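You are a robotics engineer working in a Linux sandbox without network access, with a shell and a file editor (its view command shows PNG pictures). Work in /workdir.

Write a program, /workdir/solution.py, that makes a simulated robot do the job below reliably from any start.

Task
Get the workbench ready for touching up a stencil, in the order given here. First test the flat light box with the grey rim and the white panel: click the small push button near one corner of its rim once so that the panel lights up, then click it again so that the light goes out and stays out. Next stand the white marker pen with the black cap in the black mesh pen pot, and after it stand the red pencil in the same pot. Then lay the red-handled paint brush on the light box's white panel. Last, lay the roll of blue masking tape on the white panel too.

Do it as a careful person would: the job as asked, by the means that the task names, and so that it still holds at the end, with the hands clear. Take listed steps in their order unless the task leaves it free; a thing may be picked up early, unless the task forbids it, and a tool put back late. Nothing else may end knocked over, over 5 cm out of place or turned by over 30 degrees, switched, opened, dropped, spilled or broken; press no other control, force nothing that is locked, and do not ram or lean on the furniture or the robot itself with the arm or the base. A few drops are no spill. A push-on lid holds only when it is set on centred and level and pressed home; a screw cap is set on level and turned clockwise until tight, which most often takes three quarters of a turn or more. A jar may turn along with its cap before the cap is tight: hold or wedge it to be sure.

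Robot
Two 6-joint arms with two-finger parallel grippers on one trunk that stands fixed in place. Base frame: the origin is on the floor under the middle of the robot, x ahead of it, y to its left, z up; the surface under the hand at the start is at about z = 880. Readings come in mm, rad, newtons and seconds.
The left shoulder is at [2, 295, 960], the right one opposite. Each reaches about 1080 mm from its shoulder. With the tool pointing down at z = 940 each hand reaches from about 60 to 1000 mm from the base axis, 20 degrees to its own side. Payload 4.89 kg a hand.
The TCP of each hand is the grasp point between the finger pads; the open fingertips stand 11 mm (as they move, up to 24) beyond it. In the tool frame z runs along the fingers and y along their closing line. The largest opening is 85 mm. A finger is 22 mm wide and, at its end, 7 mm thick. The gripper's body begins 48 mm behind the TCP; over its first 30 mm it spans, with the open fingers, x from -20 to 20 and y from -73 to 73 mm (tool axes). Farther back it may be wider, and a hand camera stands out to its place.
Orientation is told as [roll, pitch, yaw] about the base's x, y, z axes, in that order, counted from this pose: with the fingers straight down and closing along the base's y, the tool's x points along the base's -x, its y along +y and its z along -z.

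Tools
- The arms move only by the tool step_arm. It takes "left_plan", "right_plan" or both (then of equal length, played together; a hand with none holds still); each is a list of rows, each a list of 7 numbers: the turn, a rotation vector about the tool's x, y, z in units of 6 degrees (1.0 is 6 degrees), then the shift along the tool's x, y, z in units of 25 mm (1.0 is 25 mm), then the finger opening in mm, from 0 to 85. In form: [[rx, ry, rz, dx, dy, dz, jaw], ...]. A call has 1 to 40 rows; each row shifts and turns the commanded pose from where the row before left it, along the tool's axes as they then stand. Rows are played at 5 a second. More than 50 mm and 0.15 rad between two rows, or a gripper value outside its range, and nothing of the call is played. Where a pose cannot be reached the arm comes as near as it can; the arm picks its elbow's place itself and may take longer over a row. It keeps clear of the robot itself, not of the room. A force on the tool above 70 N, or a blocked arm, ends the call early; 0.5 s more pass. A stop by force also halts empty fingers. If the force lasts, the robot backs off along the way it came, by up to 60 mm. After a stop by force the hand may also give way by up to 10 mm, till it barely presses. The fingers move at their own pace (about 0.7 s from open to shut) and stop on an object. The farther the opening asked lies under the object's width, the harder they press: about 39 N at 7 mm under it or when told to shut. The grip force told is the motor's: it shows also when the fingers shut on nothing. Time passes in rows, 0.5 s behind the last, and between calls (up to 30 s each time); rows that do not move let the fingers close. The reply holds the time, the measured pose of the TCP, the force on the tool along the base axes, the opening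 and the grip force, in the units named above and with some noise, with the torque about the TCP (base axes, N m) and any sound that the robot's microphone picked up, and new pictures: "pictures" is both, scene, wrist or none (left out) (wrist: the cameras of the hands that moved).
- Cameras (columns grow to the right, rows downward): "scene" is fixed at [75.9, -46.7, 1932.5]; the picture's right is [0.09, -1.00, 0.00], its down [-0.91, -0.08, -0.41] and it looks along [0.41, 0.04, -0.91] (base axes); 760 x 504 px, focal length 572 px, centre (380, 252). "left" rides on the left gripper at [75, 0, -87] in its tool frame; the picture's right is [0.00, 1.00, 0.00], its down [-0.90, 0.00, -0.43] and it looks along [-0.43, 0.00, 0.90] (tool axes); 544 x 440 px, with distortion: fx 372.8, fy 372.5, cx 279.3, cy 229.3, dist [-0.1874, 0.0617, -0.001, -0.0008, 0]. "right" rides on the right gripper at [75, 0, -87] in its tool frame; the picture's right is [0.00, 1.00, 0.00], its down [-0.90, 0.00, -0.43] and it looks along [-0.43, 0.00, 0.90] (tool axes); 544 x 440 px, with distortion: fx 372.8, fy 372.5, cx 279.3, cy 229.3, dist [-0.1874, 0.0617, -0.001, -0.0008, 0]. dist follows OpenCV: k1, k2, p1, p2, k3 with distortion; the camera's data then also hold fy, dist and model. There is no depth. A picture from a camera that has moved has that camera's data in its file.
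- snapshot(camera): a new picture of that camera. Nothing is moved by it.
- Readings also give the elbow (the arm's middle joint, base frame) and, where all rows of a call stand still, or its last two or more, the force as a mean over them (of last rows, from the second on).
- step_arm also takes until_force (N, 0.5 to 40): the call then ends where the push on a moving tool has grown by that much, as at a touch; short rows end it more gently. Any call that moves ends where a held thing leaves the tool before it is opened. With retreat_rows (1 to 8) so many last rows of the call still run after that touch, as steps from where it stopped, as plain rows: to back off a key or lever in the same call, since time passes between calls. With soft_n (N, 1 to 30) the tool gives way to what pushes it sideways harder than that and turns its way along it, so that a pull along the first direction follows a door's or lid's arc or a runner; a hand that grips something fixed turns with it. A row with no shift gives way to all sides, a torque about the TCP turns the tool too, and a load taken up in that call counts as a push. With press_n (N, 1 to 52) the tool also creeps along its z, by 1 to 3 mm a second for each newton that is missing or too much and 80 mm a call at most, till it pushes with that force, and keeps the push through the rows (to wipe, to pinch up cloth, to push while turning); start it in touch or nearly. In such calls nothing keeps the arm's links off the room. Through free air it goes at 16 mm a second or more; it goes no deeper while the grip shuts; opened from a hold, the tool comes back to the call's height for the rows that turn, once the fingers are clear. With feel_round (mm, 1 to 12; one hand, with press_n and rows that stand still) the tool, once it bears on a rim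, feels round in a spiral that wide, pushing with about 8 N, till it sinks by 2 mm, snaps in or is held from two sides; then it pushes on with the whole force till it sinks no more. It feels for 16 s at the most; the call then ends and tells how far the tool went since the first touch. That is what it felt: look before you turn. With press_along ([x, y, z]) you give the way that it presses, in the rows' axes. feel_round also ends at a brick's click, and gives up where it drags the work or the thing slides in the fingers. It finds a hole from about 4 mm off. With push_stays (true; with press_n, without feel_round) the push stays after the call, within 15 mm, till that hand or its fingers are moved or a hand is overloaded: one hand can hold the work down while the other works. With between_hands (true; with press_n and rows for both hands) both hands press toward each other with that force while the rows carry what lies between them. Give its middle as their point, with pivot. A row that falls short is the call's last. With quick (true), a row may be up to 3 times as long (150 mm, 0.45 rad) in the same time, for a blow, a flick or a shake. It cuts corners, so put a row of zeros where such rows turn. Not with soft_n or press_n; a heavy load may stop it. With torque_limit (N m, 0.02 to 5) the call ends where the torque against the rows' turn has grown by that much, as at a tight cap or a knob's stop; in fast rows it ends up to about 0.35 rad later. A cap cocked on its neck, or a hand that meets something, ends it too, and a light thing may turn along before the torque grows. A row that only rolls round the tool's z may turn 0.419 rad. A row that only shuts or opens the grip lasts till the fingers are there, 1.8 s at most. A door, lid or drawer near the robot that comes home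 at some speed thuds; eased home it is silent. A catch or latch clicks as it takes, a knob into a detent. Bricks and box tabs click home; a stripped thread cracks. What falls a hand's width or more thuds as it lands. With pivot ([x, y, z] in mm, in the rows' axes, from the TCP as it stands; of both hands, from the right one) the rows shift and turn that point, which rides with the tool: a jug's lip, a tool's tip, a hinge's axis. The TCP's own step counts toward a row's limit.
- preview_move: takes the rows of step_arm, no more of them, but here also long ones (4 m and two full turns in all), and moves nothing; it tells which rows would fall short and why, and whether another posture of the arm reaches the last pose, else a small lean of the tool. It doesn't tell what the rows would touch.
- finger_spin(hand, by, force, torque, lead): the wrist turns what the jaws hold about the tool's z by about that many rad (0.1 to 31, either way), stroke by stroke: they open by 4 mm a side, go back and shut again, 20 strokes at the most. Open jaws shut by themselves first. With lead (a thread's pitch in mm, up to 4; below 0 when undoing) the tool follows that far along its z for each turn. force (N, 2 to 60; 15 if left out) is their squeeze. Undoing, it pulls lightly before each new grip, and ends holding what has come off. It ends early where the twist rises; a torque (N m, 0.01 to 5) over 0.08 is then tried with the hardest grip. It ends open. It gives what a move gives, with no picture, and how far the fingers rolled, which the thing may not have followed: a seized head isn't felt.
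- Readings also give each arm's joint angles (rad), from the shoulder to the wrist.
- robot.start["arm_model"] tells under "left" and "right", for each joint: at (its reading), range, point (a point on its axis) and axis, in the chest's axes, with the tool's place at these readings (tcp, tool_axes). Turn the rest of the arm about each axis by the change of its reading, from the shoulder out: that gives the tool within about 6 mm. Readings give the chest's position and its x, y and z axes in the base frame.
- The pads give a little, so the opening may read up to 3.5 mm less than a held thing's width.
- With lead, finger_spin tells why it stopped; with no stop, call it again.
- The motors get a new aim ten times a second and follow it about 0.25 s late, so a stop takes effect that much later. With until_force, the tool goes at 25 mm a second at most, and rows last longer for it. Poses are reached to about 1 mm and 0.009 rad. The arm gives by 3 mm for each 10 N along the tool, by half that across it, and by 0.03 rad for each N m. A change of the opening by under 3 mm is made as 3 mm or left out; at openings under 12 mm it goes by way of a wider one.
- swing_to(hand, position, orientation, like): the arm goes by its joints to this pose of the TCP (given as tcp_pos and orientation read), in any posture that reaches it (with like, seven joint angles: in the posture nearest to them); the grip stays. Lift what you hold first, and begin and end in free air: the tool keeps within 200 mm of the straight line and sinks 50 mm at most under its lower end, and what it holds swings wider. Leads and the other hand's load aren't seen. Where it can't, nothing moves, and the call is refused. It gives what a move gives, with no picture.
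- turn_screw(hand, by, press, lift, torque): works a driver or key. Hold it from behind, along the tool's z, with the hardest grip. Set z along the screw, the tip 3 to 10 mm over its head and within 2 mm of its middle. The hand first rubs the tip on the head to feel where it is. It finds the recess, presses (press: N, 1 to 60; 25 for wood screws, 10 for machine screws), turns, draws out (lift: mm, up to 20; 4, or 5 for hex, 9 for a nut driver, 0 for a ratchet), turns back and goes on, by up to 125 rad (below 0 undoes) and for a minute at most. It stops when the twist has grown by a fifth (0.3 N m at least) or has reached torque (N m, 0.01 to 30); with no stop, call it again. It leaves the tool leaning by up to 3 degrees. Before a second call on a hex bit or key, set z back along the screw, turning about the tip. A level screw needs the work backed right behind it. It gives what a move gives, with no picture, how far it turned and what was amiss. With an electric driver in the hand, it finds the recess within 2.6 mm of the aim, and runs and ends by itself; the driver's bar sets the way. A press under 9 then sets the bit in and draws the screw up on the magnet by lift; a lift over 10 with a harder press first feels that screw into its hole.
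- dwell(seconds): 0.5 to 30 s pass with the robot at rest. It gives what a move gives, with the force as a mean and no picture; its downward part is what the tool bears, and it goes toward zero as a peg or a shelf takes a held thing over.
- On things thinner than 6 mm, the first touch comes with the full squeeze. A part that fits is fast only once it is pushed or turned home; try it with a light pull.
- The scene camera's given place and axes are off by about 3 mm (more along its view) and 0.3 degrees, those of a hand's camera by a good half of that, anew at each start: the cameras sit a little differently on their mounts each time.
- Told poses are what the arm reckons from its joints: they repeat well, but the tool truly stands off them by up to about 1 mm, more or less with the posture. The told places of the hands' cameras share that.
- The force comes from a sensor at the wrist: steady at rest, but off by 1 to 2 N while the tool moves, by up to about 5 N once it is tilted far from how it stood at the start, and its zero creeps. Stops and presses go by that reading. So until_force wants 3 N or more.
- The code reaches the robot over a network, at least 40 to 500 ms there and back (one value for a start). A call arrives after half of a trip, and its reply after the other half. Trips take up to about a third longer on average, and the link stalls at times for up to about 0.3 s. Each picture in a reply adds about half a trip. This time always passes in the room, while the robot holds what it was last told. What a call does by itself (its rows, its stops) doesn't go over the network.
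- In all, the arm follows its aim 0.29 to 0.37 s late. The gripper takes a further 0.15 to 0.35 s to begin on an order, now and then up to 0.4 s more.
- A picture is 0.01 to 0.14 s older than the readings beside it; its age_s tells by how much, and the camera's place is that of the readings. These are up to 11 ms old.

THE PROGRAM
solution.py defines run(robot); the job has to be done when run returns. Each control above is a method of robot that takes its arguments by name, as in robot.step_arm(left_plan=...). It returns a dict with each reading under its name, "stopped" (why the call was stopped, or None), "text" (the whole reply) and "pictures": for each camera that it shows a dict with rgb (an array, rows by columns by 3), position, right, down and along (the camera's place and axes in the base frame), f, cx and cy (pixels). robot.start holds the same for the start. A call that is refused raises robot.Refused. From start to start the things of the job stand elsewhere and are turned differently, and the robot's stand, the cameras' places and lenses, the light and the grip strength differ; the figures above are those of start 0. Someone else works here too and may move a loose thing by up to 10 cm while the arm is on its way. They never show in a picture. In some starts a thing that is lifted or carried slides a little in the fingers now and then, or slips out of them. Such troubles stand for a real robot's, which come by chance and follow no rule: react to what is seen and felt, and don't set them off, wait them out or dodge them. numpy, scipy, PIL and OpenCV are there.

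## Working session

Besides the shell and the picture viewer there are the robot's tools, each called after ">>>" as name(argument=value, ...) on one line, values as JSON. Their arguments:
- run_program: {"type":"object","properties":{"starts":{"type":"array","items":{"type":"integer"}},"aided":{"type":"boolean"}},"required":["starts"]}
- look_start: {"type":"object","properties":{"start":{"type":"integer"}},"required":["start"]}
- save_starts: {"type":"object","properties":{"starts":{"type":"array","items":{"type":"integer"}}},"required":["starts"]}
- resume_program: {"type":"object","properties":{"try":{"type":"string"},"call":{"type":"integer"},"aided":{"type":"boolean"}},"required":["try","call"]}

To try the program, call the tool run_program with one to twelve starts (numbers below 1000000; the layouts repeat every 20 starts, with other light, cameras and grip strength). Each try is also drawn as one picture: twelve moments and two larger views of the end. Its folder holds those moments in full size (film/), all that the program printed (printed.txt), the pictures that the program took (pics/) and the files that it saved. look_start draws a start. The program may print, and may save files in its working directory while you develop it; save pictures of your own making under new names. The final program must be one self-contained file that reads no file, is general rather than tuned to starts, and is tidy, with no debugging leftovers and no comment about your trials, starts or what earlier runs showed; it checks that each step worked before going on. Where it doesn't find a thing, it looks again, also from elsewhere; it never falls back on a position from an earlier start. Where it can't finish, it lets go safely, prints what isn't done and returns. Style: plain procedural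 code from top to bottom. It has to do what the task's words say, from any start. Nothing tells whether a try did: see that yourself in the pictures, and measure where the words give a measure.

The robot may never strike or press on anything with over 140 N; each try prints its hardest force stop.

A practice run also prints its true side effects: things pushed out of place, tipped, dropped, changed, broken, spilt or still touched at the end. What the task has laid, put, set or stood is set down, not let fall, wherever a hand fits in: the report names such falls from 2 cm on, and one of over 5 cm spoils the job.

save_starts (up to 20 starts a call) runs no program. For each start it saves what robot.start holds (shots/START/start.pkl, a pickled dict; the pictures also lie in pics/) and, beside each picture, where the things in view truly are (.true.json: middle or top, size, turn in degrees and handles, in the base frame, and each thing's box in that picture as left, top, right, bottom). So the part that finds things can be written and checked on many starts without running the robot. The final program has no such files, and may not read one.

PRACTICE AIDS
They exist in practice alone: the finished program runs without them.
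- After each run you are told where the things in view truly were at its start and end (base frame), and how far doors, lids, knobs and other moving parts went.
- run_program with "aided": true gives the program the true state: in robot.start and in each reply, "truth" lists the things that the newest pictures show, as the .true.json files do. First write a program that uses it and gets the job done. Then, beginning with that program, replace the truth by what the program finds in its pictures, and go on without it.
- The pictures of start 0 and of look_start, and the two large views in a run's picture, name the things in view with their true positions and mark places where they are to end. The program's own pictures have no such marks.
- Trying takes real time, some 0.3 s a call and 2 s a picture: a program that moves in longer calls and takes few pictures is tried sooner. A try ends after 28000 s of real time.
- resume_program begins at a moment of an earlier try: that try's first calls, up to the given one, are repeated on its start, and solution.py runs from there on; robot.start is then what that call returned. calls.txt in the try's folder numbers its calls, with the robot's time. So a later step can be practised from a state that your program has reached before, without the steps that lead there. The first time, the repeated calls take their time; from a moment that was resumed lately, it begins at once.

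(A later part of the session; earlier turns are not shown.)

```bash
cd /workdir && cat dev/a_motion.py
```

```text
"""Gets the workbench ready: tests the light box, stands the marker and the pencil in
the pen pot, and lays the brush and the masking tape on the light box's panel."""
from functools import lru_cache

import cv2
import numpy as np
from scipy.spatial.distance import cdist
from scipy.spatial.transform import Rotation

STEPS = {"light": "test the light box",
         "marker": "stand the marker in the pot",
         "pencil": "stand the pencil in the pot",
         "brush": "lay the brush on the panel",
         "tape": "lay the tape on the panel"}

# All lengths are in mm, in the base frame unless said otherwise.
UP = np.array([0.0, 0.0, 1.0])
DOWN = np.diag([-1.0, 1.0, -1.0])
SIDE = {"left": 1, "right": -1}
JOINT_LOW = np.array([-2.9, -1.55, 0.2, -1.05, 0.4, -2.95])
JOINT_HIGH = np.array([2.9, 1.85, 2.72, 4.6, 2.74, 2.95])
UPPER_ARM, FOREARM, WRIST_SIDE, WRIST_LINK, HAND_LENGTH = 425.0, 392.0, 134.0, 100.0, 242.0
# A hand's camera in the tool frame, and the way in which it looks past the fingers.
CAMERA, CAMERA_RAY = np.array([75.0, 0.0, -87.0]), np.array([-0.31, 0.0, 0.95])

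BENCH = 880.0
SHELF_UNDERSIDE = BENCH + 510
WORK_AREA = (np.array([150.0, -520.0]), np.array([850.0, 480.0]))
# Rectangles in the light box's own axes: half sizes, and how far their middles lie along its x.
BOX = (np.array([160.0, 210.0]), 0.0)
PANEL = (np.array([126.0, 185.0]), -9.0)
BENCH_TOP = (np.array([310.0, 700.0]), -95.0)
BOX_TOP = BENCH + 22
BUTTON = np.array([140.0, 165.0, 2.0])
POT_RADIUS, POT_FLOOR, POT_RIM = 40.0, BENCH + 6, BENCH + 98
TAPE_OUTER, TAPE_CORE, TAPE_INNER, TAPE_WIDTH = 56.0, 41.0, 38.0, 25.0
# Length, width and height of the long things as they lie.
SIZE = {"marker": (132.0, 17.0, 17.0), "pencil": (172.0, 7.6, 7.6), "brush": (220.0, 51.0, 17.0)}
PENS = ("marker", "pencil")
# Where the cord leaves the iron, in the iron's own axes.
CORD_OUTLET = np.array([-140.0, 0.0, 63.0])
# How far a thing is lifted before it is carried; the roll may have to shed the iron's cord.
LIFT = {"marker": 30.0, "pencil": 30.0, "brush": 30.0, "tape": 150.0}
THINGS = ("box", "iron", "pot", "marker", "pencil", "brush", "tape")

WOOD = np.array([182.0, 155.0, 127.0])
RED, BLUE, DARK, BLACK, PALE, TEAL = range(6)
# For each thing: the colour at its middle, the height of that middle, the search's
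# step and angles, and the least contrast along its outline that counts as found.
SEARCH = {"box": (None, 22.0, 14.0, range(-40, 41, 5), 0.5),
          "button": (DARK, 24.0, 3.0, [0], 0.55),
          "iron": (None, 18.0, 12.0, range(0, 360, 10), 0.44),
          "pot": (None, 0.0, 4.0, [0], 0.56),
          "tape": (None, 18.0, 5.0, [0], 0.5),
          "marker": (PALE, 8.5, 5.0, range(0, 360, 6), 0.62),
          "pencil": (RED, 3.8, 3.0, range(0, 360, 3), 0.57),
          "brush": (RED, 8.5, 7.0, range(0, 360, 6), 0.5)}
WALLS = {"box": 18.0, "pot": 96.0, "tape": TAPE_WIDTH}

# The robot, its last reply, the jaws' orders, what each hand holds and how far the job is.
state = {}
# The things as last seen, each as (middle, unit direction).
seen = {}


# ---------------------------------------------------------------- geometry

def unit(v):
    return np.asarray(v, float) / np.linalg.norm(v)


def heading(angle):
    return np.array([np.cos(angle), np.sin(angle), 0.0])


def turn(vector):
    return cv2.Rodrigues(np.array(vector, float))[0]


def flat_axes(direction):
    """Axes of a lying thing: along it, across it, up."""
    along = heading(np.arctan2(direction[1], direction[0]))
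    return np.column_stack([along, np.cross(UP, along), UP])


def tool_axes(camera_side, fingers):
    """Tool axes with z along `fingers` and x as near to `camera_side` as can be."""
    z = unit(fingers)
    y = unit(np.cross(z, camera_side))
    return np.column_stack([np.cross(y, z), y, z])


def leaning(azimuth, tilt):
    """Tool axes with the fingers leaning toward `azimuth` and the camera on the other side."""
    return turn(azimuth * UP) @ turn([0, -tilt, 0]) @ DOWN


def angle_between(a, b):
    return np.arccos(np.clip((np.trace(a.T @ b) - 1) / 2, -1, 1))


def within(points, rectangle, margin=0.0):
    """Which points lie in a rectangle that goes with the light box, grown by `margin`."""
    (middle, direction), (half, shift) = seen["box"], rectangle
    return (np.abs(((points - middle) @ flat_axes(direction))[..., :2] - [shift, 0]) < half + margin).all(axis=-1)


def ground(points):
    return np.where(within(points, BOX), BOX_TOP, BENCH) if "box" in seen else BENCH


def grid(low, high, step):
    """Level points from low to high, as rows by columns by 3."""
    xs, ys = np.arange(low[0], high[0], step), np.arange(low[1], high[1], step)
    return np.stack(np.meshgrid(xs, ys, [0.0]), axis=-1)[:, :, 0]


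def fingertip(opening):
    """How far the fingertips stand beyond the TCP."""
    return float(np.interp(opening, [20, 30, 45, 60, 85], [23.9, 23.4, 21.6, 18.7, 10.8]))


def chain(a, b, radius, count):
    """Spheres (x, y, z, radius) in a row from a to b."""
    return np.column_stack([np.linspace(a, b, count), np.full(count, float(radius))])


def placed(spheres, p, R):
    return np.column_stack([spheres[:, :3] @ R.T + p, spheres[:, 3]])


# ---------------------------------------------------------------- the arm's shape

def solve_arm(hand, p, R):
    """Joint angles and the links as spheres (inner links, wrist), or None if out of reach."""
    side = SIDE[hand]
    base = np.array([60.0, 420.0 * side, 960.0])
    z = R[:, 2]
    wrist3 = p - HAND_LENGTH * z
    reach = wrist3 - base
    radius = np.hypot(reach[0], reach[1])
    if radius < WRIST_SIDE + 40:
        return None
    pan = np.arctan2(reach[1], reach[0]) + side * np.arcsin(WRIST_SIDE / radius)
    ahead, inward = heading(pan), -side * heading(pan + np.pi / 2)
    link = unit(np.cross(z, -side * inward))
    wrist2 = wrist3 - WRIST_LINK * link
    out, high = (wrist2 - base) @ ahead, wrist2[2] - base[2]
    cosine = (out ** 2 + high ** 2 - UPPER_ARM ** 2 - FOREARM ** 2) / (2 * UPPER_ARM * FOREARM)
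    if abs(cosine) > 1:
        return None
    bend = np.arccos(cosine)
    lift = np.arctan2(out, high) - np.arctan2(FOREARM * np.sin(bend), UPPER_ARM + FOREARM * cosine)
    joints = np.array([-side * pan, lift, bend,
                       lift + bend + np.pi / 2 - np.arctan2(link @ ahead, link[2]),
                       np.arccos(np.clip(z @ inward, -1, 1)),
                       side * np.arctan2(np.cross(link, R[:, 0]) @ z, -link @ R[:, 0])])
    elbow = base + UPPER_ARM * (np.sin(lift) * ahead + np.cos(lift) * UP)
    wrist1 = wrist2 - WRIST_SIDE * inward
    inner = np.vstack([chain(base, base + 165 * inward, 62, 4),
                       chain(base + 138 * inward, elbow + 138 * inward, 50, 9),
                       chain(elbow - 10 * inward, elbow + 160 * inward, 62, 4),
                       chain(elbow, wrist1, 42, 10)])
    wrist = np.vstack([chain(wrist1 - 25 * inward, wrist2, 44, 5),
                       chain(wrist2 - 25 * link, wrist3, 44, 4),
                       chain(wrist3 - 25 * z, wrist3 + 95 * z, 44, 4)])
    return joints, inner, wrist


@lru_cache
def gripper_shape(opening):
    """The gripper as spheres in the tool frame: (finger pads, the rest with the camera)."""
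    half, tip = opening / 2, fingertip(opening)
    pads, rest = [], [chain([0, -20, -70], [0, 20, -70], 23, 3), chain([0, 0, -108], [0, 0, -140], 40, 2),
                      chain([75, 0, -97], [80, 0, -105], 22, 2), chain([40, 0, -125], [65, 0, -115], 12, 3)]
    for s in (-1, 1):
        knuckle, hinge = [s * (half + 27), tip - 52], [s * (53 + 0.14 * opening), -64 - 0.25 * opening]
        for x in (-7, 7):
            pads.append(chain([x, s * (half + 4), tip - 4], [x, s * (half + 4), tip - 36], 4.5, 5))
            pads.append(chain([x, s * (half + 8), tip - 13], [x, s * (half + 8), tip - 34], 4.5, 4))
            rest.append(chain([x, s * (half + 10), tip - 40], [x, *knuckle], 8, 3))
            rest.append(chain([x, *knuckle], [x, *hinge], 8, 5))
            rest.append(chain([1.6 * x, s * (half + 8), tip - 50], [1.6 * x, s * 14, -70], 9, 3))
        rest.append(chain([0, *hinge], [0, s * 30, -86], 13, 3))
    return np.vstack(pads), np.vstack(rest)


def hand_pose(hand):
    now = state["now"]
    R = Rotation.from_euler("xyz", now[hand + "_orientation"]).as_matrix() @ DOWN
    return np.array(now[hand + "_tcp_pos"], float), R


def other(hand):
    return "left" if hand == "right" else "right"


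def whole_arm(hand):
    """All spheres of an arm as it stands."""
    p, R = hand_pose(hand)
    arm = solve_arm(hand, p, R)
    gripper = placed(np.vstack(gripper_shape(round(state["now"][hand + "_opening"]))), p, R)
    return np.vstack([gripper, *arm[1:]]) if arm else gripper


# ---------------------------------------------------------------- clearance

def ring(middle, axis, radius, thickness):
    first = unit(np.cross([0.0, 1.0, 0.01], axis))
    angles = np.radians(np.arange(0, 360, 12))[:, None]
    points = middle + radius * (np.cos(angles) * first + np.sin(angles) * np.cross(axis, first))
    return np.column_stack([points, np.full(len(points), thickness)])


def body(name, middle, direction):
    """A small thing as spheres."""
    if name == "tape":
        return ring(middle, direction, TAPE_OUTER - 11, TAPE_WIDTH / 2)
    length, width, height = SIZE[name]
    if name in PENS:
        half = direction * (length - width) / 2
        return chain(middle - half, middle + half, width / 2, 18)
    strips = [chain([a, side, 0], [b, side, 0], height / 2, 8)
              for a, b, sides in ((-104, -8, (-6, 6)), (8, 102, (-17, 0, 17))) for side in sides]
    return placed(np.vstack(strips), middle, flat_axes(direction))


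def surroundings(hand, opening, skip=(), loaded=False):
    """What a hand has to keep clear of, and its own shape.

    Large things are upright prisms with round corners: x, y, direction, half sizes, corner radius, foot, top.
    """
    shapes = {"box": (*BOX[0], 0, 0, BOX_TOP), "pot": (0, 0, POT_RADIUS, 0, POT_RIM),
              "iron": (125, 33, 30, 0, BENCH + 165)}
    # The shelf reaches out over the light box's middle and the wall is just behind the box.
    # Until the box is found, the arms keep low over the far half of the bench.
    box_x = seen["box"][0][0] if "box" in seen else np.mean(WORK_AREA, axis=0)[0]
    prisms = [[box_x + 475, 0, 1, 0, 500, 2000, 0, SHELF_UNDERSIDE, 3000],
              [box_x + 705, 0, 1, 0, 500, 2000, 0, 0, 3000]]
    spheres = [np.array([[0.0, 0.0, 0.0, 0.0]])]
    for name, (middle, direction) in seen.items():
        if name == "pot":
            spheres.append(ring(np.array([*middle[:2], POT_RIM - 3]), UP, POT_RADIUS - 1, 3.0))
        if name in shapes and name not in skip:
            prisms.append([*middle[:2], *direction[:2], *shapes[name]])
        elif name not in skip:
            doubt = 12.0 if name in state["standing"] and "pot" not in skip else 0.0
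            spheres.append(body(name, middle, direction) + [0, 0, 0, doubt])
    pads, rest = gripper_shape(round(opening))
    if loaded:
        rest = np.vstack([rest, state["held"][hand]["shape"]])
    return {"hand": hand, "prisms": np.array(prisms, float), "spheres": np.vstack(spheres),
            "far arm": whole_arm(other(hand)), "pads": pads, "rest": rest}


def gap_to(spheres, prisms):
    x, y, c, s, half_a, half_b, corner, foot, top = prisms.T
    dx, dy, z = spheres[:, :1] - x, spheres[:, 1:2] - y, spheres[:, 2:3]
    a, b = np.abs(dx * c + dy * s) - half_a, np.abs(dy * c - dx * s) - half_b
    aside = np.hypot(np.maximum(a, 0), np.maximum(b, 0)) + np.minimum(np.maximum(a, b), 0) - corner
    above = np.maximum(foot - z, z - top)
    gap = np.hypot(np.maximum(aside, 0), np.maximum(above, 0)) + np.minimum(np.maximum(aside, above), 0)
    return (gap - spheres[:, 3:]).min()


def gap_between(a, b):
    return (cdist(a[:, :3], b[:, :3]) - a[:, 3:] - b[:, 3]).min()


def gaps(room, poses):
    """Yields the least gap to the room and the robot at each pose; -inf where it is out of reach."""
    last = None
    for p, R in poses:
        arm = solve_arm(room["hand"], p, R)
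        if (arm is None or (arm[0] < JOINT_LOW).any() or (arm[0] > JOINT_HIGH).any()
                or last is not None and np.abs(arm[0] - last).max() > 1.0):
            yield -np.inf
            return
        last, inner, wrist = arm
        rest = placed(room["rest"], p, R)
        outer = np.vstack([rest, wrist])
        whole = np.vstack([placed(room["pads"], p, R), outer, inner])
        yield min(gap_to(whole, room["prisms"]), gap_between(whole, room["spheres"]),
                  (outer[:, 2] - outer[:, 3]).min() - BENCH, gap_between(whole, room["far arm"]) - 20,
                  gap_between(rest, inner) - 10, gap_between(wrist, inner[:13]) - 10)


def clearance(room, poses):
    return min(gaps(room, poses))


# ---------------------------------------------------------------- moving

def lean_and_spin(hand, p, R):
    """The tool's lean from upright and its spin, counted the way the last joint can turn."""
    axis = np.cross(-UP, R[:, 2])
    lean = axis * np.arctan2(np.linalg.norm(axis), -R[2, 2]) / max(np.linalg.norm(axis), 1e-9)
    upright = turn(-lean) @ R @ DOWN
    spin = np.arctan2(upright[1, 0], upright[0, 0])
    arm = solve_arm(hand, p, R)
    if arm:
        spin += 2 * np.pi * np.round((SIDE[hand] * (arm[0][5] - arm[0][0]) - spin) / (2 * np.pi))
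    return lean, spin


def line(hand, start, goal, step=35.0):
    """Poses from start (left out) to goal, at most `step` apart."""
    (p0, _), (p1, _) = start, goal
    (lean0, spin0), (lean1, spin1) = lean_and_spin(hand, *start), lean_and_spin(hand, *goal)
    angle = np.linalg.norm(lean1 - lean0) + abs(spin1 - spin0)
    count = int(np.ceil(max(np.linalg.norm(p1 - p0) / step, angle / 0.13, 1)))
    return [(p0 + t * (p1 - p0), turn(lean0 + t * (lean1 - lean0)) @ turn((spin0 + t * (spin1 - spin0)) * UP) @ DOWN)
            for t in np.arange(1, count + 1) / count]


def play(hand, poses, **options):
    """Plays the poses; returns why the robot stopped early, or None."""
    p, R = hand_pose(hand)
    rows = []
    for next_p, next_R in poses:
        rotation = Rotation.from_matrix(R.T @ next_R).as_rotvec(degrees=True) / 6
        rows.append([*rotation.tolist(), *(R.T @ (next_p - p) / 25).tolist(), float(state["jaw"][hand])])
        p, R = next_p, next_R
    for first in range(0, len(rows), 40):
        state["now"] = state["robot"].step_arm(**{hand + "_plan": rows[first:first + 40]}, **options)
        trace(hand, poses[min(first + 40, len(poses)) - 1])  # DEV
        if state["now"]["stopped"]:
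            return state["now"]["stopped"]
    return None


def move(hand, p, R, step=35.0, **options):
    return play(hand, line(hand, hand_pose(hand), (p, R), step), **options)


def shift(hand, by, step=35.0, **options):
    p, R = hand_pose(hand)
    return move(hand, p + by, R, step, **options)


def set_jaw(hand, opening):
    state["jaw"][hand] = opening
    play(hand, [hand_pose(hand)] * 5)


def force_at_rest(hand):
    play(hand, [hand_pose(hand)] * 4)
    return np.array(state["now"][hand + "_wrist_force"])


def is_at(hand, p, R, distance, angle):
    at, axes = hand_pose(hand)
    return np.linalg.norm(at - p) < distance and angle_between(axes, R) < angle


def spin_needed(hand, p, R):
    return abs(lean_and_spin(hand, p, R)[1] - lean_and_spin(hand, *hand_pose(hand))[1])


def ways(hand, start, goal):
    """Lists of stops from start to goal, the short and low ones first."""
    (p0, R0), (p1, R1) = start, goal
    between = line(hand, start, goal)
    halfway = between[(len(between) - 1) // 2][1]
    found = [[]]
    for height in {max(p0[2], p1[2]), *(min(p0[2], p1[2]) + np.array([0, 45, 90, 140, 200, 280]))}:
        over0, over1 = ((np.array([*p[:2], max(p[2], height)]), R) for p, R in (start, goal))
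        found += [[over0, over1], [over0], [over1]]
        for via in grid((260, -300), (600, 420), 80).reshape(-1, 3) + height * UP:
            found += [[over0, (via, halfway), over1], [(via, halfway), over1], [over0, (via, R0), (via, R1), over1]]

    def effort(stops):
        points = np.array([p for p, _ in stops])
        return np.linalg.norm(np.diff(points, axis=0), axis=1).sum() + 2 * points[:, 2].max() + 10 * len(stops)

    return sorted(([start, *way, goal] for way in found), key=effort)


def route(room, start, goal, step):
    """The first way that keeps well clear, else the clearest: its poses, or None if each would touch."""
    hand = room["hand"]
    ends = [(pose[0], clearance(room, [pose])) for pose in (start, goal)]
    touching = min(2.0, ends[0][1] - 1.5)
    if ends[1][1] < touching or ends[1][1] == -np.inf:
        return None
    best, best_spare = None, -np.inf
    for stops in ways(hand, start, goal):
        if any(clearance(room, [stop]) < touching for stop in stops[1:-1]):
            continue
        poses = [pose for a, b in zip(stops, stops[1:]) for pose in line(hand, a, b, step)]
        spare = np.inf
        for (p, _), gap in zip(poses, gaps(room, poses)):
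            wanted = min(22.0, *(end_gap - 3 + 0.1 * np.linalg.norm(p - end) for end, end_gap in ends))
            spare = min(spare, gap - wanted) if gap >= touching and gap > -np.inf else -np.inf
            if spare <= best_spare:
                break
        else:
            best, best_spare = poses, spare + 2
            if spare >= 0:
                break
    log("   route", hand, best and len(best), round(best_spare, 1), [round(e[1]) if e[1] > -999 else None for e in ends], best and round(max(p[2] for p, _ in best)))  # DEV
    return best


def travel(hand, p, R, skip=()):
    """Goes to a pose by a clear way; tells whether the hand got there."""
    loaded = state["held"][hand] is not None
    opening = state["now"][hand + "_opening"]
    room = surroundings(hand, opening if loaded else max(opening, state["jaw"][hand]), skip, loaded)
    poses = route(room, hand_pose(hand), (p, R), 25.0 if loaded else 35.0)
    if not poses or play(hand, poses):
        return False
    if 2 < np.linalg.norm(hand_pose(hand)[0] - p) < 20 and move(hand, p, R):
        return False
    return is_at(hand, p, R, 6, 0.06)


def park(hand):
    """Takes a hand off to its own side, out of the scene camera's way."""
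    for x, y, z in ((420.0, 345.0, 1130.0), (420.0, 345.0, 1200.0)):
        p = np.array([x, y * SIDE[hand], z])
        if is_at(hand, p, DOWN, 10, 0.1) or travel(hand, p, DOWN):
            return True
    return False
```

```bash
cd /workdir && cat dev/b_vision.py dev/z_dev.py dev/t410.py
```

```text
# ---------------------------------------------------------------- pictures

def ramp(value, low, high):
    return np.clip((value - low) / (high - low), 0, 1)


def project(picture, points):
    """Columns, rows and depths at which points show in a picture."""
    axes = np.float32([picture["right"], picture["down"], picture["along"]])
    x, y, depth = axes @ np.float32(points - np.float32(picture["position"])).reshape(-1, 3).T
    x, y = np.clip(x / np.maximum(depth, 1e-3), -3, 3), np.clip(y / np.maximum(depth, 1e-3), -3, 3)
    if "dist" in picture:
        k1, k2, p1, p2, k3 = map(float, picture["dist"])
        r2 = x * x + y * y
        radial = 1 + r2 * (k1 + r2 * (k2 + r2 * k3))
        x, y = x * radial + 2 * p1 * x * y + p2 * (r2 + 2 * x * x), y * radial + 2 * p2 * x * y + p1 * (r2 + 2 * y * y)
    column = float(picture["cx"]) + float(picture["f"]) * x
    row = float(picture["cy"]) + float(picture.get("fy", picture["f"])) * y
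    return [value.reshape(points.shape[:-1]) for value in (column, row, depth)]


def pixels_at(picture, points):
    """Rows and columns of the picture's pixels that are nearest to where points show."""
    height, width, _ = picture["rgb"].shape
    column, row, _ = project(picture, points)
    return np.int32(np.clip(row, 0, height - 1)), np.int32(np.clip(column, 0, width - 1))


def balance(camera, picture, rgb, hidden):
    """Gains for red, green and blue that give the bench's wood its usual colour."""
    points = grid(*WORK_AREA, 6.0).reshape(-1, 3) + BENCH * UP
    if "box" in seen:
        points = points[within(points, BENCH_TOP) & ~within(points, BOX, 15)]
    else:
        points = points[np.abs(points[:, 0] - 330) < 90]
    pixels = pixels_at(picture, points)
    colours = rgb[pixels][hidden[pixels] == 0]
    r, g, b = np.log(colours + 8).T
    wood = colours[(colours[:, 0] > 70) & (np.abs(r - g - 0.15) < 0.25) & (np.abs(g - b - 0.22) < 0.17)]
    if len(wood) < 150:
        return state["tint"][camera]
    gains = WOOD / np.median(wood, axis=0)
    state["tint"][camera] = gains / gains.mean()
    return state["tint"][camera] * np.clip(gains.mean(), 0.8, 1.5)


def with_colours(camera, picture):
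    """Adds "colours": a map from 0 to 1 for each colour, NaN where the robot is in the way."""
    rgb = cv2.GaussianBlur(np.float32(picture["rgb"]), (0, 0), 0.7)
    hidden = np.ones(rgb.shape[:2], np.uint8)
    hidden[2:-2, 2:-2] = 0
    spheres = np.vstack([whole_arm(hand) for hand in SIDE])
    for column, row, depth, radius in zip(*project(picture, spheres[:, :3]), spheres[:, 3]):
        if depth > 1.5 * radius:
            cv2.circle(hidden, (int(column), int(row)), int(picture["f"] * radius / depth + 2), 1, -1)
    rgb = rgb * np.float32(balance(camera, picture, rgb, hidden))
    r, g, b = np.log(rgb + 8).transpose(2, 0, 1)
    level = rgb.max(axis=2)
    maps = np.float32([2.4 * ramp(r - g, 0.25, 1.1) * ramp(g - b, 0.6, 0.4),
                       ramp(b - g, 0.1, 0.3) * ramp(b - r, 0.2, 0.45),
                       2.2 * ramp(np.log(level + 1), np.log(150), np.log(40)) * ramp(np.abs(r - b), 0.55, 0.2),
                       ramp(level, 100, 55),
                       ramp(np.abs(r - b), 0.3, 0.14) * ramp(np.abs(r - g), 0.3, 0.18) * ramp(level, 70, 110),
                       ramp(g - r, 0.1, 0.2) * ramp(b - g, 0.1, 0.03) * ramp(level, 70, 110)])
    maps[:, hidden > 0] = np.nan
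    return {**picture, "colours": maps}


def colour_at(view, colour, points):
    """How much of this colour shows at each point; NaN where the point can't be seen."""
    _, height, width = view["colours"].shape
    column, row, _ = project(view, points)
    row = np.float32(np.clip(row, 0, height - 2) + np.float32(colour * height))
    values = cv2.remap(view["colours"].reshape(-1, width), np.clip(column, 0, width - 2).reshape(len(points), -1),
                       row.reshape(len(points), -1), cv2.INTER_LINEAR)
    return values.reshape(column.shape)


# ---------------------------------------------------------------- outlines

def outline(name):
    """A thing's edges in its own axes, as rows of colour, then twice a point and its outward direction.

    A row counts only as far as both of its edges show, which tells a thin thing from a border.
    """
    def edge(colour, point, outward):
        return [colour, *point, *outward, *point, *outward]

    def span(colour, a, b):
        way = unit(np.subtract(b, a))
        return [colour, *a, *-way, *b, *way]

    def across(colour, places, halves):
        return [span(colour, (a, -h, 0), (a, h, 0)) for a, h in zip(places, np.broadcast_to(halves, len(places)))]

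    def lengthwise(colour, a, b, height):
        return [edge(colour, (a, 0, height), (-1, 0, 0)), edge(colour, (b, 0, height), (1, 0, 0))]

    circle = [heading(angle) for angle in np.radians(np.arange(0, 360, 18))]
    if name == "marker":
        rows = (across(PALE, np.linspace(-60, 20, 8), 8.5) + across(BLACK, np.linspace(31, 60, 6), 8.5)
                + lengthwise(PALE, -66, 26, 6) + lengthwise(BLACK, 26, 66, 6))
    elif name == "pencil":
        rows = (across(RED, np.linspace(-58, 70, 14), 3.8) + lengthwise(RED, -63, 75, 2)
                + across(PALE, [-70], 3.8) + lengthwise(PALE, -76, -63, 2))
    elif name == "brush":
        rows = (across(RED, [-100, -85, -70, -50, -30, -15, -5, 5], [13, 15, 14.5, 12, 10.5, 16, 20, 23])
                + across(BLACK, np.linspace(56, 104, 6), 26) + lengthwise(RED, -112, 13, 5)
                + lengthwise(BLACK, 50, 110, 5))
    elif name == "tape":
        face = TAPE_WIDTH / 2 * UP
        rows = [span(BLUE, face + TAPE_CORE * out, face + TAPE_OUTER * out) for out in circle]
    elif name == "pot":
        rim = (POT_RIM - BENCH) * UP
        rows = [span(DARK, rim - POT_RADIUS * out, rim + POT_RADIUS * out) for out in circle[:10]]
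        rows += [edge(DARK, rim + POT_RADIUS * out, out) for out in circle]
    elif name == "rim":
        rim = (POT_RIM - BENCH) * UP
        rows = [[DARK, *rim + POT_RADIUS * out, *out, *rim + POT_RADIUS * out - 3 * UP, *out] for out in circle]
    elif name == "button":
        rows = [span(DARK, -8 * out, 8 * out) for out in circle[:10]]
    elif name == "iron":
        rows = [edge(TEAL, (a, s * half, 0), (0, s, 0)) for s in (-1, 1)
                for a, half in ((-120, 56), (-90, 54), (-50, 49), (-10, 43), (30, 35), (70, 25), (110, 14))]
        rows += [edge(TEAL, (-134, s * b, 20), (-1, 0, 0)) for s in (-1, 1) for b in (26, 32, 38, 44)]
        rows += [edge(PALE, (a, s * 15, 120), (0, s, 0)) for s in (-1, 1) for a in (-90, -50, -10)]
    else:
        (a, b), steps = BOX[0], np.linspace(-0.9, 0.9, 10)
        rows = [edge(PALE, (s * a, t * b, 0), (s, 0, 0)) for s in (-1, 1) for t in steps]
        rows += [edge(PALE, (t * a, s * b, 0), (0, s, 0)) for s in (-1, 1) for t in steps]
    rows = np.float32(rows)
    return rows[:, 0], rows[:, 1:].reshape(-1, 2, 2, 3)


def contrasts(view, name, middles, directions, margin):
    """For each pose and each row of the outline: its colour just inside less that just outside."""
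    colours, edges = OUTLINES[name]
    if name == "tape":
        first, third = np.cross([0, 1, 0], directions), directions
    else:
        first, third = directions, view["position"] - middles if name in PENS else UP
    second = np.cross(third, first)
    axes = np.stack([first, second, np.cross(first, second)], axis=1)
    axes = np.float32(axes / np.linalg.norm(axes, axis=2, keepdims=True))
    points, outward = ((edges[:, :, k].reshape(-1, 3) @ axes).reshape(len(axes), -1, 2, 3) for k in (0, 1))
    points += np.float32(middles)[:, None, None]
    inner = outer = points
    if name in PENS:
        # A pen's ends are crossed as the camera sees them, however steeply it stands.
        ray = np.float32(third / np.linalg.norm(third, axis=1, keepdims=True))[:, None, None]
        outward -= ray * (outward * ray).sum(axis=3, keepdims=True)
        outward /= np.linalg.norm(outward, axis=3, keepdims=True)
    if name in WALLS:
        # Where a side wall faces the camera, the outline runs along the wall's foot.
        facing = ((np.float32(view["position"]) - points) * outward).sum(axis=3) > 0
        facing &= np.linalg.norm(edges[:, :, 0], axis=2) > TAPE_OUTER
        wall = axes[:, None, None, 2] * WALLS[name]
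        outer = points - facing[..., None] * wall
        inner = points - wall - outward if name == "pot" else outer
    width = np.linalg.norm(edges[:, 0, 0] - edges[:, 1, 0], axis=1)
    inset = np.float32(np.where(width > 0, np.minimum(margin, width / 2), margin))[:, None, None]
    inside = colour_at(view, colours[:, None], inner - inset * outward)
    if name == "pencil":
        # A highlight may run along its middle.
        inside = np.maximum(inside, colour_at(view, colours[:, None], inner - outward))
    steps = inside - colour_at(view, colours[:, None], outer + np.float32(margin) * outward)
    steps = np.clip(steps.min(axis=2), -0.3, 1)
    if name == "pot":
        # Its thin rim shows only against a light ground.
        return np.hstack([steps, np.clip(2 * contrasts(view, "rim", middles, directions, margin), 0, 1)])
    return steps


def scores(view, name, middles, directions, margin):
    """How well each pose explains the view; a pen counts by the length that it shows."""
    batches = [contrasts(view, name, middles[k:k + 4000], directions[k:k + 4000], margin)
               for k in range(0, len(middles), 4000)]
    score = np.nan_to_num(np.vstack(batches) - 0.2).mean(axis=1)
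    if name in PENS:
        rays = middles - view["position"]
        score *= np.linalg.norm(np.cross(rays, directions), axis=1) / np.linalg.norm(rays, axis=1)
    return score


def refine(view, name, middle, direction, shifts, turns):
    """Fits a pose that may vary along `shifts` and `turns`: (middle, direction, contrast, share in view, score)."""
    moves = np.array([[*s, 0, 0, 0] for s in shifts] + [[0, 0, 0, *t] for t in turns])
    pixel = np.linalg.norm(middle - view["position"]) / view["f"]
    random = np.random.default_rng(0)
    mean, spread = np.zeros(len(moves)), np.eye(len(moves))
    for margin in np.geomspace(4 + pixel, 0.6 + pixel, 12):
        tries = np.clip(random.multivariate_normal(mean, spread, 300), -4, 4)
        poses = np.hstack([middle, direction]) + tries @ moves
        best = tries[np.argsort(-scores(view, name, poses[:, :3], poses[:, 3:], margin))[:30]]
        spread = 0.3 * spread + 0.7 * (best - mean).T @ (best - mean) / len(best)
        mean = best.mean(axis=0)
    middle, direction = middle + (mean @ moves)[:3], unit(direction + (mean @ moves)[3:])
    steps = contrasts(view, name, middle[None], direction[None], 2 + pixel)[0]
    shown = ~np.isnan(steps)
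    return (middle, direction, steps[shown].mean() if shown.any() else 0.0, shown.mean(),
            scores(view, name, middle[None], direction[None], 2 + pixel)[0])


def best_fit(view, name, middles, directions, margin, freedom):
    """Refines the likeliest of these poses, and gives the best fit."""
    score = scores(view, name, middles, directions, margin)
    fits = []
    for _ in range(4):
        k = score.argmax()
        fits.append(refine(view, name, middles[k], directions[k], *freedom(middles[k], directions[k])))
        score[(np.linalg.norm(middles - middles[k], axis=1) < 25) & (directions @ directions[k] > 0.9)] = -1
    state["fits"] = fits  # DEV
    return max(fits, key=lambda fit: fit[4])


def accept(fit, least):
    """The pose (middle, direction) of a fit that shows well enough, else None."""
    state["fit"] = (round(float(fit[2]), 2), round(float(fit[3]), 2))  # DEV
    return fit[:2] if fit[2] > least and fit[3] > 0.35 else None


def leaning_rolls(view, places):
    """Middles and axes of a roll that leans on something, at those places of a grid that have blue round them."""
    blue = cv2.blur(np.nan_to_num(colour_at(view, BLUE, places)), (23, 23))
    places = places[blue >= np.sort(blue, axis=None)[-min(400, blue.size)]][:400]
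    tilts, azimuths = np.radians(np.mgrid[25:66:10, 0:360:15].reshape(2, -1))
    axes = np.column_stack([np.sin(tilts) * np.cos(azimuths), np.sin(tilts) * np.sin(azimuths), np.cos(tilts)])
    heights = BENCH + TAPE_OUTER * np.sin(tilts) + TAPE_WIDTH / 2 * np.cos(tilts)
    middles = places[:, None] * [1, 1, 0] + heights[:, None] * UP
    return middles.reshape(-1, 3), np.tile(axes, (len(places), 1))


def is_lookalike(view, name, fit):
    """Tells whether a fit may be of something else: paint on the bench, a teal tool or the brush's red handle."""
    middle, direction, _, share, _ = fit
    if share < 0.7 and (name == "iron" or name == "pencil" and np.linalg.norm(middle - view["position"]) > 700):
        return True
    return (name == "pencil" and "brush" in seen and abs(direction @ seen["brush"][1]) > 0.85
            and gap_between(body(name, middle, direction), body("brush", *seen["brush"])) < -7)


def find(view, name, near=None, reach=0.0):
    """Searches a view for a resting thing, on all the bench or near a point: (middle, direction) or None."""
    colour, height, cell, angles, least = SEARCH[name]
    area = grid(*(WORK_AREA if near is None else (near[:2] - reach, near[:2] + reach)), cell)
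    area[..., 2] = height + (BENCH if name in ("box", "button") else ground(area))
    if colour is None:
        places = area.reshape(-1, 3)
    else:
        shade = np.nan_to_num(colour_at(view, colour, area))
        places = area[shade - cv2.blur(shade, (15, 15)) > 0.2]
    state["fit"] = None  # DEV
    if name in seen:
        places = np.vstack([places, seen[name][0]])
    if not len(places):
        return None
    middles = np.repeat(places, len(angles), axis=0)
    directions = np.tile([UP] if name == "tape" else [heading(a) for a in np.radians(angles)], (len(places), 1))
    if name == "pencil":
        # Glare may hide its middle, so it is sought from two other points.
        middles = np.vstack([middles - 30 * directions, middles + 30 * directions])
        directions = np.vstack([directions, directions])

    def freedom(middle, direction, spread=cell):
        ray = middle - view["position"]
        if name == "tape" and np.linalg.norm(ray) < 500:
            return [*spread * np.eye(3)[:2], 6 * unit(ray)], 0.12 * np.eye(3)[:2]
        along, across, _ = flat_axes(direction).T
        return [spread * along, spread * across], [0.04 * across] if len(angles) > 1 else []

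    fit = best_fit(view, name, middles, directions, cell, freedom)
    if name in seen:
        # A thing is taken to be where it was unless another place fits clearly better.
        kept = refine(view, name, *seen[name], *freedom(*seen[name], 3.5))
        state["fits"].append(kept)  # DEV
        if kept[4] > fit[4] - 0.1 and accept(kept, 0.8 * least):
            return kept[:2]
    if name == "tape" and not accept(fit, least):
        fit = best_fit(view, name, *leaning_rolls(view, area), cell, freedom)
    return None if is_lookalike(view, name, fit) else accept(fit, least)


def find_standing(view, name, pot):
    """Searches a view for a pen that leans or stands upright in the pot at this point: (middle, direction) or None."""
    length, width, _ = SIZE[name]
    room = POT_RADIUS - 2 - width / 2
    floor = grid((-room, -room), (room, room), 5.0).reshape(-1, 3)
    floor = floor[np.linalg.norm(floor, axis=1) < room]
    rim = np.array([room * heading(angle) for angle in np.radians(np.arange(0, 360, 8))])
    feet = np.vstack([np.repeat(floor, len(rim), axis=0), floor]) + (POT_FLOOR + width / 6) * UP
    rising = np.vstack([np.tile(rim, (len(floor), 1)), floor]) + POT_RIM * UP - feet
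    rising /= np.linalg.norm(rising, axis=1, keepdims=True)
    middles = feet + rising * length / 2 + pot * [1, 1, 0]
    fit = best_fit(view, name, np.vstack([middles, middles]), np.vstack([rising, -rising]), 3.0,
                   lambda *_: (0.7 * np.eye(3)[:2], 0.005 * np.eye(3)[:2]))
    return accept(fit, 0.3 if name == "marker" else 0.55)


def find_held(view, hand):
    """Fits a held pen, which may have slid or swung between the pads: (middle, direction) or None."""
    p, R = hand_pose(hand)
    held = state["held"][hand]
    x, y, z = R.T
    pads = np.array([0.0, 0.0, 12.0])
    swings = [R @ turn([0, angle, 0]) for angle in np.radians(np.arange(-66, 67, 3))]
    slides = [a * x + b * z for a in range(-28, 29, 4) for b in range(-28, 29, 4)]
    middles = np.array([p + R @ pads + swing @ (held["middle"] - pads) + slide for swing in swings for slide in slides])
    directions = np.repeat([swing @ held["direction"] for swing in swings], len(slides), axis=0)

    def freedom(_, direction, spread=3.0):
        return [spread * x, 0.5 * y, spread * z], [0.013 * spread * np.cross(y, direction)]

    fit = best_fit(view, held["name"], middles, directions, 3.0, freedom)
    as_taken = p + R @ held["middle"], R @ held["direction"]
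    kept = refine(view, held["name"], *as_taken, *freedom(*as_taken, 1.5))
    state["fits"].append(kept)  # DEV
    return kept[4] > fit[4] - 0.1 and accept(kept, 0.4) or accept(fit, 0.4)


OUTLINES = {name: outline(name) for name in (*SEARCH, "rim")}


TRUE = {"marker": "black marker", "pencil": "pencil", "brush": "paint brush", "tape": "masking tape", "pot": "pen pot", "box": "light box top", "iron": "iron", "button": "light box power button"}  # DEV


def trace(hand, goal):  # DEV
    now = state["now"]  # DEV
    p, R = hand_pose(hand)  # DEV
    heard = [l for l in now["text"].split("\n") if l.startswith("heard")]  # DEV
    log("  t%.0f" % now["time"], hand[0], p.round(1), "err", (p - goal[0]).round(1), "F", now[hand + "_wrist_force"], "jaw", now[hand + "_opening"], now[hand + "_grasp_force"], *heard, (now["stopped"] or "")[:110])  # DEV


def log(*a):  # DEV
    with open("log.txt", "a") as f:  # DEV
        print(*a, file=f)  # DEV


def keep(camera, reply):  # DEV
    import pickle  # DEV
    state["n"] = state.get("n", 0) + 1  # DEV
    state["T"] = {t["name"]: t for t in reply.get("truth") or []}  # DEV
    picture = dict(reply["pictures"][camera])  # DEV
    picture["png"] = cv2.imencode(".png", picture.pop("rgb"))[1]  # DEV
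    pickle.dump(dict(camera=camera, picture=picture, truth=state["T"], now={k: v for k, v in state["now"].items() if k not in ("pictures", "truth")}, seen=dict(seen), state={k: state[k] for k in ("held", "tint", "standing", "jaw")}), open("v%03d.pkl" % state["n"], "wb"))  # DEV
    log("PIC", state["n"], camera)  # DEV


def report(camera, name, fit, tag=""):  # DEV
    t, error = state.get("T", {}).get(TRUE[name]), ""  # DEV
    if t and fit:  # DEV
        c = np.array(t["top"]) + [9, 0, 0] if name == "box" else np.array(t["centre"], float)  # DEV
        error = "ERR %s tilt %s/%.0f" % ((fit[0] - c - (4 * fit[1] if name == "marker" else 0)).round(0)[:2 if name in ("pot", "iron") else 3], t.get("tilt"), np.degrees(np.arccos(abs(fit[1][2]))))  # DEV
    log("    see", camera, name, tag, state.get("fit"), fit and (fit[0].round(0).tolist(), fit[1].round(2).tolist()), error)  # DEV


def spy(hand, tag):  # DEV
    if "truth" not in state["robot"].start or not state["held"][hand]:  # DEV
        return  # DEV
    snapshot(hand)  # DEV
    held, (p, R) = state["held"][hand], hand_pose(hand)  # DEV
    t = state["T"].get(TRUE[held["name"]])  # DEV
    log("SPY", tag, held["name"], t and ((R.T @ (np.array(t["centre"]) - p) - held["middle"]).round(1), t.get("tilt")))  # DEV
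import cv2,numpy as np,json,sys,importlib.util
def mod(f):
    spec=importlib.util.spec_from_file_location('s',f); s=importlib.util.module_from_spec(spec); spec.loader.exec_module(s); return s
def load(f):
    j=json.load(open(f[:-4]+'.json')); p={k:np.array(v) if isinstance(v,list) else v for k,v in j.items()}
    p['rgb']=cv2.imread(f)[:,:,::-1].copy(); return p
for ver in sys.argv[1:]:
    s=mod(ver)
    now={}
    for h in s.SIDE: now[h+'_tcp_pos']=[420.,345.*s.SIDE[h],1130.]; now[h+'_orientation']=[0,0,0.]; now[h+'_opening']=85
    s.state.update({"now":now,"jaw": dict.fromkeys(s.SIDE, 85.0), "held": dict.fromkeys(s.SIDE),"tint": dict.fromkeys(["scene", *s.SIDE], np.ones(3)), "standing": {"marker","pencil"}, "missed": [],"ruled out": {}, "caught": set()})
    v=s.with_colours('scene',load('runs/047_start410/pics/114_scene.png'))
    s.seen['box']=s.find(v,'box'); s.seen['pot']=s.find(v,'pot')
    print(ver,s.survey(v)); print({k:(a.round(),b.round(2)) for k,(a,b) in s.seen.items()})
    for k in range(4):
        plan=s.choose_grasp('tape')
        if not plan: print('no plan'); break
        hand,p,R,w,o=plan
        room=s.surroundings(hand,85)
        r=s.route(room,s.hand_pose(hand),(p-100*R[:,2],R),35.)
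        r2=s.route(s.surroundings(hand,o),s.hand_pose(hand),(p-100*R[:,2],R),35.)
        print(hand,p.round(),R[:,0].round(2),o,'route open',bool(r),'gap',round(s.clearance(room,[(p-100*R[:,2],R)]),1),'route narrow',bool(r2))
        s.state['missed'].append((hand,p))
```

```bash
cd /workdir && sed -n 268,325p dev/c_job.py; ls runs/047_start410 runs/047_start410/pics | head -150; cat runs/047_start410/printed.txt; tail -40 runs/047_start410/calls.txt | cut -c1-220
```

```text
        here, axes = hand_pose(hand)
        for extra, tight in ((20, 0), (12, 7)):
            for cost, p, R, width in grasps(name):
                room = surroundings(hand, width + extra, [name] + ["box"] * int(ground(p) > BENCH))
                approach = [(p - back * R[:, 2], R) for back in (0, 20, 50, 100)]
                gap = clearance(room, approach + [(p + lift, R) for lift in lifts])
                cost += tight + 3 * (hand == ("right" if name == "tape" else "left")) + 2 * angle_between(axes, R)
                cost += 3 * (np.linalg.norm(here - p) > 160)
                cost += 10 * sum(np.linalg.norm(p - old) < 25 and old_hand == hand for old_hand, old in state["missed"])
                if gap > least:
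                    options.append((min(gap, 14) - cost, hand, p, R, width, width + extra))
            if options and max(option[0] for option in options) > 0:
                break
    return max(options, key=lambda option: option[0])[1:] if options else None


def hold(hand, name, middle, direction):
    """Keeps how a thing sits in a hand, in the tool frame."""
    p, R = hand_pose(hand)
    state["held"][hand] = {**(state["held"][hand] or {"from": (p, R), "width": state["now"][hand + "_opening"]}),
                           "name": name, "middle": R.T @ (middle - p), "direction": R.T @ direction,
                           "shape": placed(body(name, middle, direction), -R.T @ p, R.T)}


def holding(hand):
    """Tells whether the hand still has its thing, and forgets one that it has lost."""
    if state["held"][hand] and state["now"]["stopped"]:
        play(hand, [hand_pose(hand)] * 4)
    if state["held"][hand] and state["now"][hand + "_opening"] < 0.3 * state["held"][hand]["width"]:
        log("LOST", state["held"][hand]["name"])  # DEV
        state["held"][hand] = None
    return state["held"][hand] is not None


def let_go(hand, back=70.0):
    """Opens the fingers and draws the hand back along them."""
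    set_jaw(hand, min(85.0, state["now"][hand + "_opening"] + 22))
    state["held"][hand] = None
    shift(hand, -back * hand_pose(hand)[1][:, 2], step=15)


def put_back(hand):
    """Sets a held thing down where it was taken, or else right where the hand is."""
    p, R = state["held"][hand]["from"]
    travel(hand, p + 35 * UP, R)
    if holding(hand):
        shift(hand, (BENCH + 5 - hand_pose(hand)[0][2]) * UP, step=3, until_force=6)
        let_go(hand)


def lift_free(hand, unloaded):
    """Lifts the held thing, and higher while something drags at it; sets it down if it stays caught."""
    (p, R), name = hand_pose(hand), state["held"][hand]["name"]
    for goal in LIFT[name] + np.array([0, 0, 20, 40, 60, 60]):
        heights = [*np.arange(hand_pose(hand)[0][2] - p[2], goal, 2.0)[1:], goal]
        stopped = play(hand, [(p + rise(name, height), R) for height in heights])
        drag = np.linalg.norm(force_at_rest(hand) - unloaded)
        log("drag", name, goal, round(drag, 1))  # DEV
runs/047_start410:
calls.txt
film
film.png
pics
printed.txt
solution.py

runs/047_start410/pics:
000_left.json
000_left.png
000_right.json
000_right.png
000_scene.json
000_scene.png
003_scene.json
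003_scene.png
004_scene.json
004_scene.png
007_right.json
007_right.png
009_scene.json
009_scene.png
012_left.json
012_left.png
018_left.json
018_left.png
025_left.json
025_left.png
028_scene.json
028_scene.png
031_right.json
031_right.png
036_right.json
036_right.png
045_left.json
045_left.png
052_left.json
052_left.png
059_scene.json
059_scene.png
060_scene.json
060_scene.png
063_right.json
063_right.png
068_right.json
068_right.png
079_left.json
079_left.png
085_left.json
085_left.png
091_scene.json
091_scene.png
092_scene.json
092_scene.png
094_right.json
094_right.png
099_right.json
099_right.png
109_scene.json
109_scene.png
112_right.json
112_right.png
114_scene.json
114_scene.png
115_scene.json
115_scene.png
116_scene.json
116_scene.png
117_scene.json
117_scene.png
118_scene.json
118_scene.png
119_scene.json
119_scene.png
120_scene.json
120_scene.png
121_scene.json
121_scene.png
122_scene.json
122_scene.png
Not done: lay the tape on the panel.
61 168.1 s step_arm
62 168.3 s snapshot
63 171.1 s step_arm
64 176.9 s step_arm
65 182.5 s step_arm
66 184.1 s step_arm
67 184.3 s snapshot
68 187.0 s step_arm
69 188.8 s step_arm
70 191.8 s step_arm
71 195.7 s step_arm
72 195.9 s snapshot
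73 196.7 s snapshot
74 203.8 s step_arm
75 204.1 s snapshot
76 206.0 s step_arm
77 207.6 s step_arm
78 212.3 s step_arm
79 212.5 s snapshot
80 214.3 s step_arm
81 216.8 s step_arm
82 220.7 s step_arm
83 222.4 s step_arm
84 225.8 s step_arm
85 230.7 s step_arm
86 232.3 s step_arm
87 232.6 s snapshot
88 235.9 s step_arm
89 238.1 s step_arm
90 238.4 s snapshot
91 242.6 s step_arm
92 242.8 s snapshot
93 247.4 s snapshot
94 252.0 s snapshot
95 256.8 s snapshot
96 261.3 s snapshot
97 266.1 s snapshot
98 270.7 s snapshot
99 275.4 s snapshot
100 280.1 s snapshot
```

```bash
cd /workdir && python3 dev/t410.py dev/final_v5.py; cat runs/047_start410/pics/114_scene.json | head -c 800; echo; cat runs/047_start410/pics/112_right.json | head -c 900; echo; grep -n -A12 "STEP tape" runs/049_start410/log.txt | cut -c1-200
```

```text
dev/final_v5.py ['box', 'iron', 'pot', 'brush', 'tape', 'marker', 'pencil']
{'box': (array([ 581., -152.,  902.]), array([1., 0., 0.])), 'pot': (array([231.,  45., 880.]), array([1., 0., 0.])), 'iron': (array([502., 199., 898.]), array([ 1.  , -0.01,  0.  ])), 'brush': (array([ 522., -196.,  910.]), array([-0.01,  1.  ,  0.  ])), 'tape': (array([223., 165., 898.]), array([0., 0., 1.])), 'marker': (array([246.,  42., 948.]), array([0.44, 0.06, 0.9 ])), 'pencil': (array([240.,  58., 957.]), array([-0.41, -0.41, -0.81]))}
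left [223. 212. 914.] [-1.  0.  0.] 38.0 route open True gap 51.0 route narrow True
left [256. 199. 914.] [-0.71  0.71  0.  ] 38.0 route open True gap 31.9 route narrow True
left [189. 199. 914.] [-0.71 -0.71  0.  ] 38.0 route open True gap 49.9 route narrow True
left [189. 132. 914.] [-0.71  0.71  0.  ] 38.0 route open True gap 49.2 route narrow True
{"position": [153.7, -54.2, 1915.0], "right": [-0.0808, -0.9967, 0.0], "down": [-0.9537, 0.0773, -0.2905], "along": [0.2896, -0.0235, -0.9569], "f": 510.3, "cx": 380.0, "cy": 252.0, "age_s": 0.117}
{"position": [523.6, -94.8, 1111.4], "right": [0.9999, -0.0137, 0.0005], "down": [-0.0126, -0.9032, 0.4289], "along": [-0.0055, -0.4289, -0.9033], "f": 372.8, "cx": 279.3, "cy": 229.3, "fy": 372.5, "dist": [-0.1874, 0.0617, -0.001, -0.0008, 0], "model": "radial", "age_s": 0.117}
208:STEP tape
209-   route right 13 27.2 [60, 89] 1130
210-  t244 r [ 420.  -344.4 1130.6] err [0.  0.6 0.6] F [-0.9, 0.2, -0.2] jaw 72.7 0.1 
211-PIC 29 scene
212-    see scene box  (0.74, 0.95) ([581.0, -151.0, 902.0], [1.0, 0.01, 0.0]) ERR [1. 9. 0.] tilt None/90
213-    see scene iron  (0.61, 1.0) ([503.0, 201.0, 898.0], [1.0, -0.0, 0.0]) ERR [-2. 16.] tilt 0/90
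214-    see scene pot  (0.55, 1.0) ([231.0, 45.0, 880.0], [1.0, 0.0, 0.0]) ERR [-2.  7.] tilt 0/90
215-    see scene brush  (0.98, 1.0) ([521.0, -197.0, 910.0], [-0.0, 1.0, 0.0]) ERR [-1.  7.  0.] tilt 0/90
216-    see scene tape  (0.81, 1.0) ([222.0, 168.0, 900.0], [0.07, -0.42, 0.9]) ERR [-2. 10. -6.] tilt 14/25
217-    see any marker standing (0.52, 1.0) ([244.0, 53.0, 948.0], [0.4, 0.12, 0.91]) ERR [-4.  7. -0.] tilt 20/25
218-    see any pencil standing (0.85, 1.0) ([248.0, 42.0, 957.0], [-0.56, -0.15, -0.82]) ERR [-2.  8.  1.] tilt 58/35
219-grasp tape left [180.6 152.4 918.2] [-0.07  0.42 -0.9 ] [0.   0.91 0.42] 38.0
220-   route left 18 5.0 [60, 24] 1124
```

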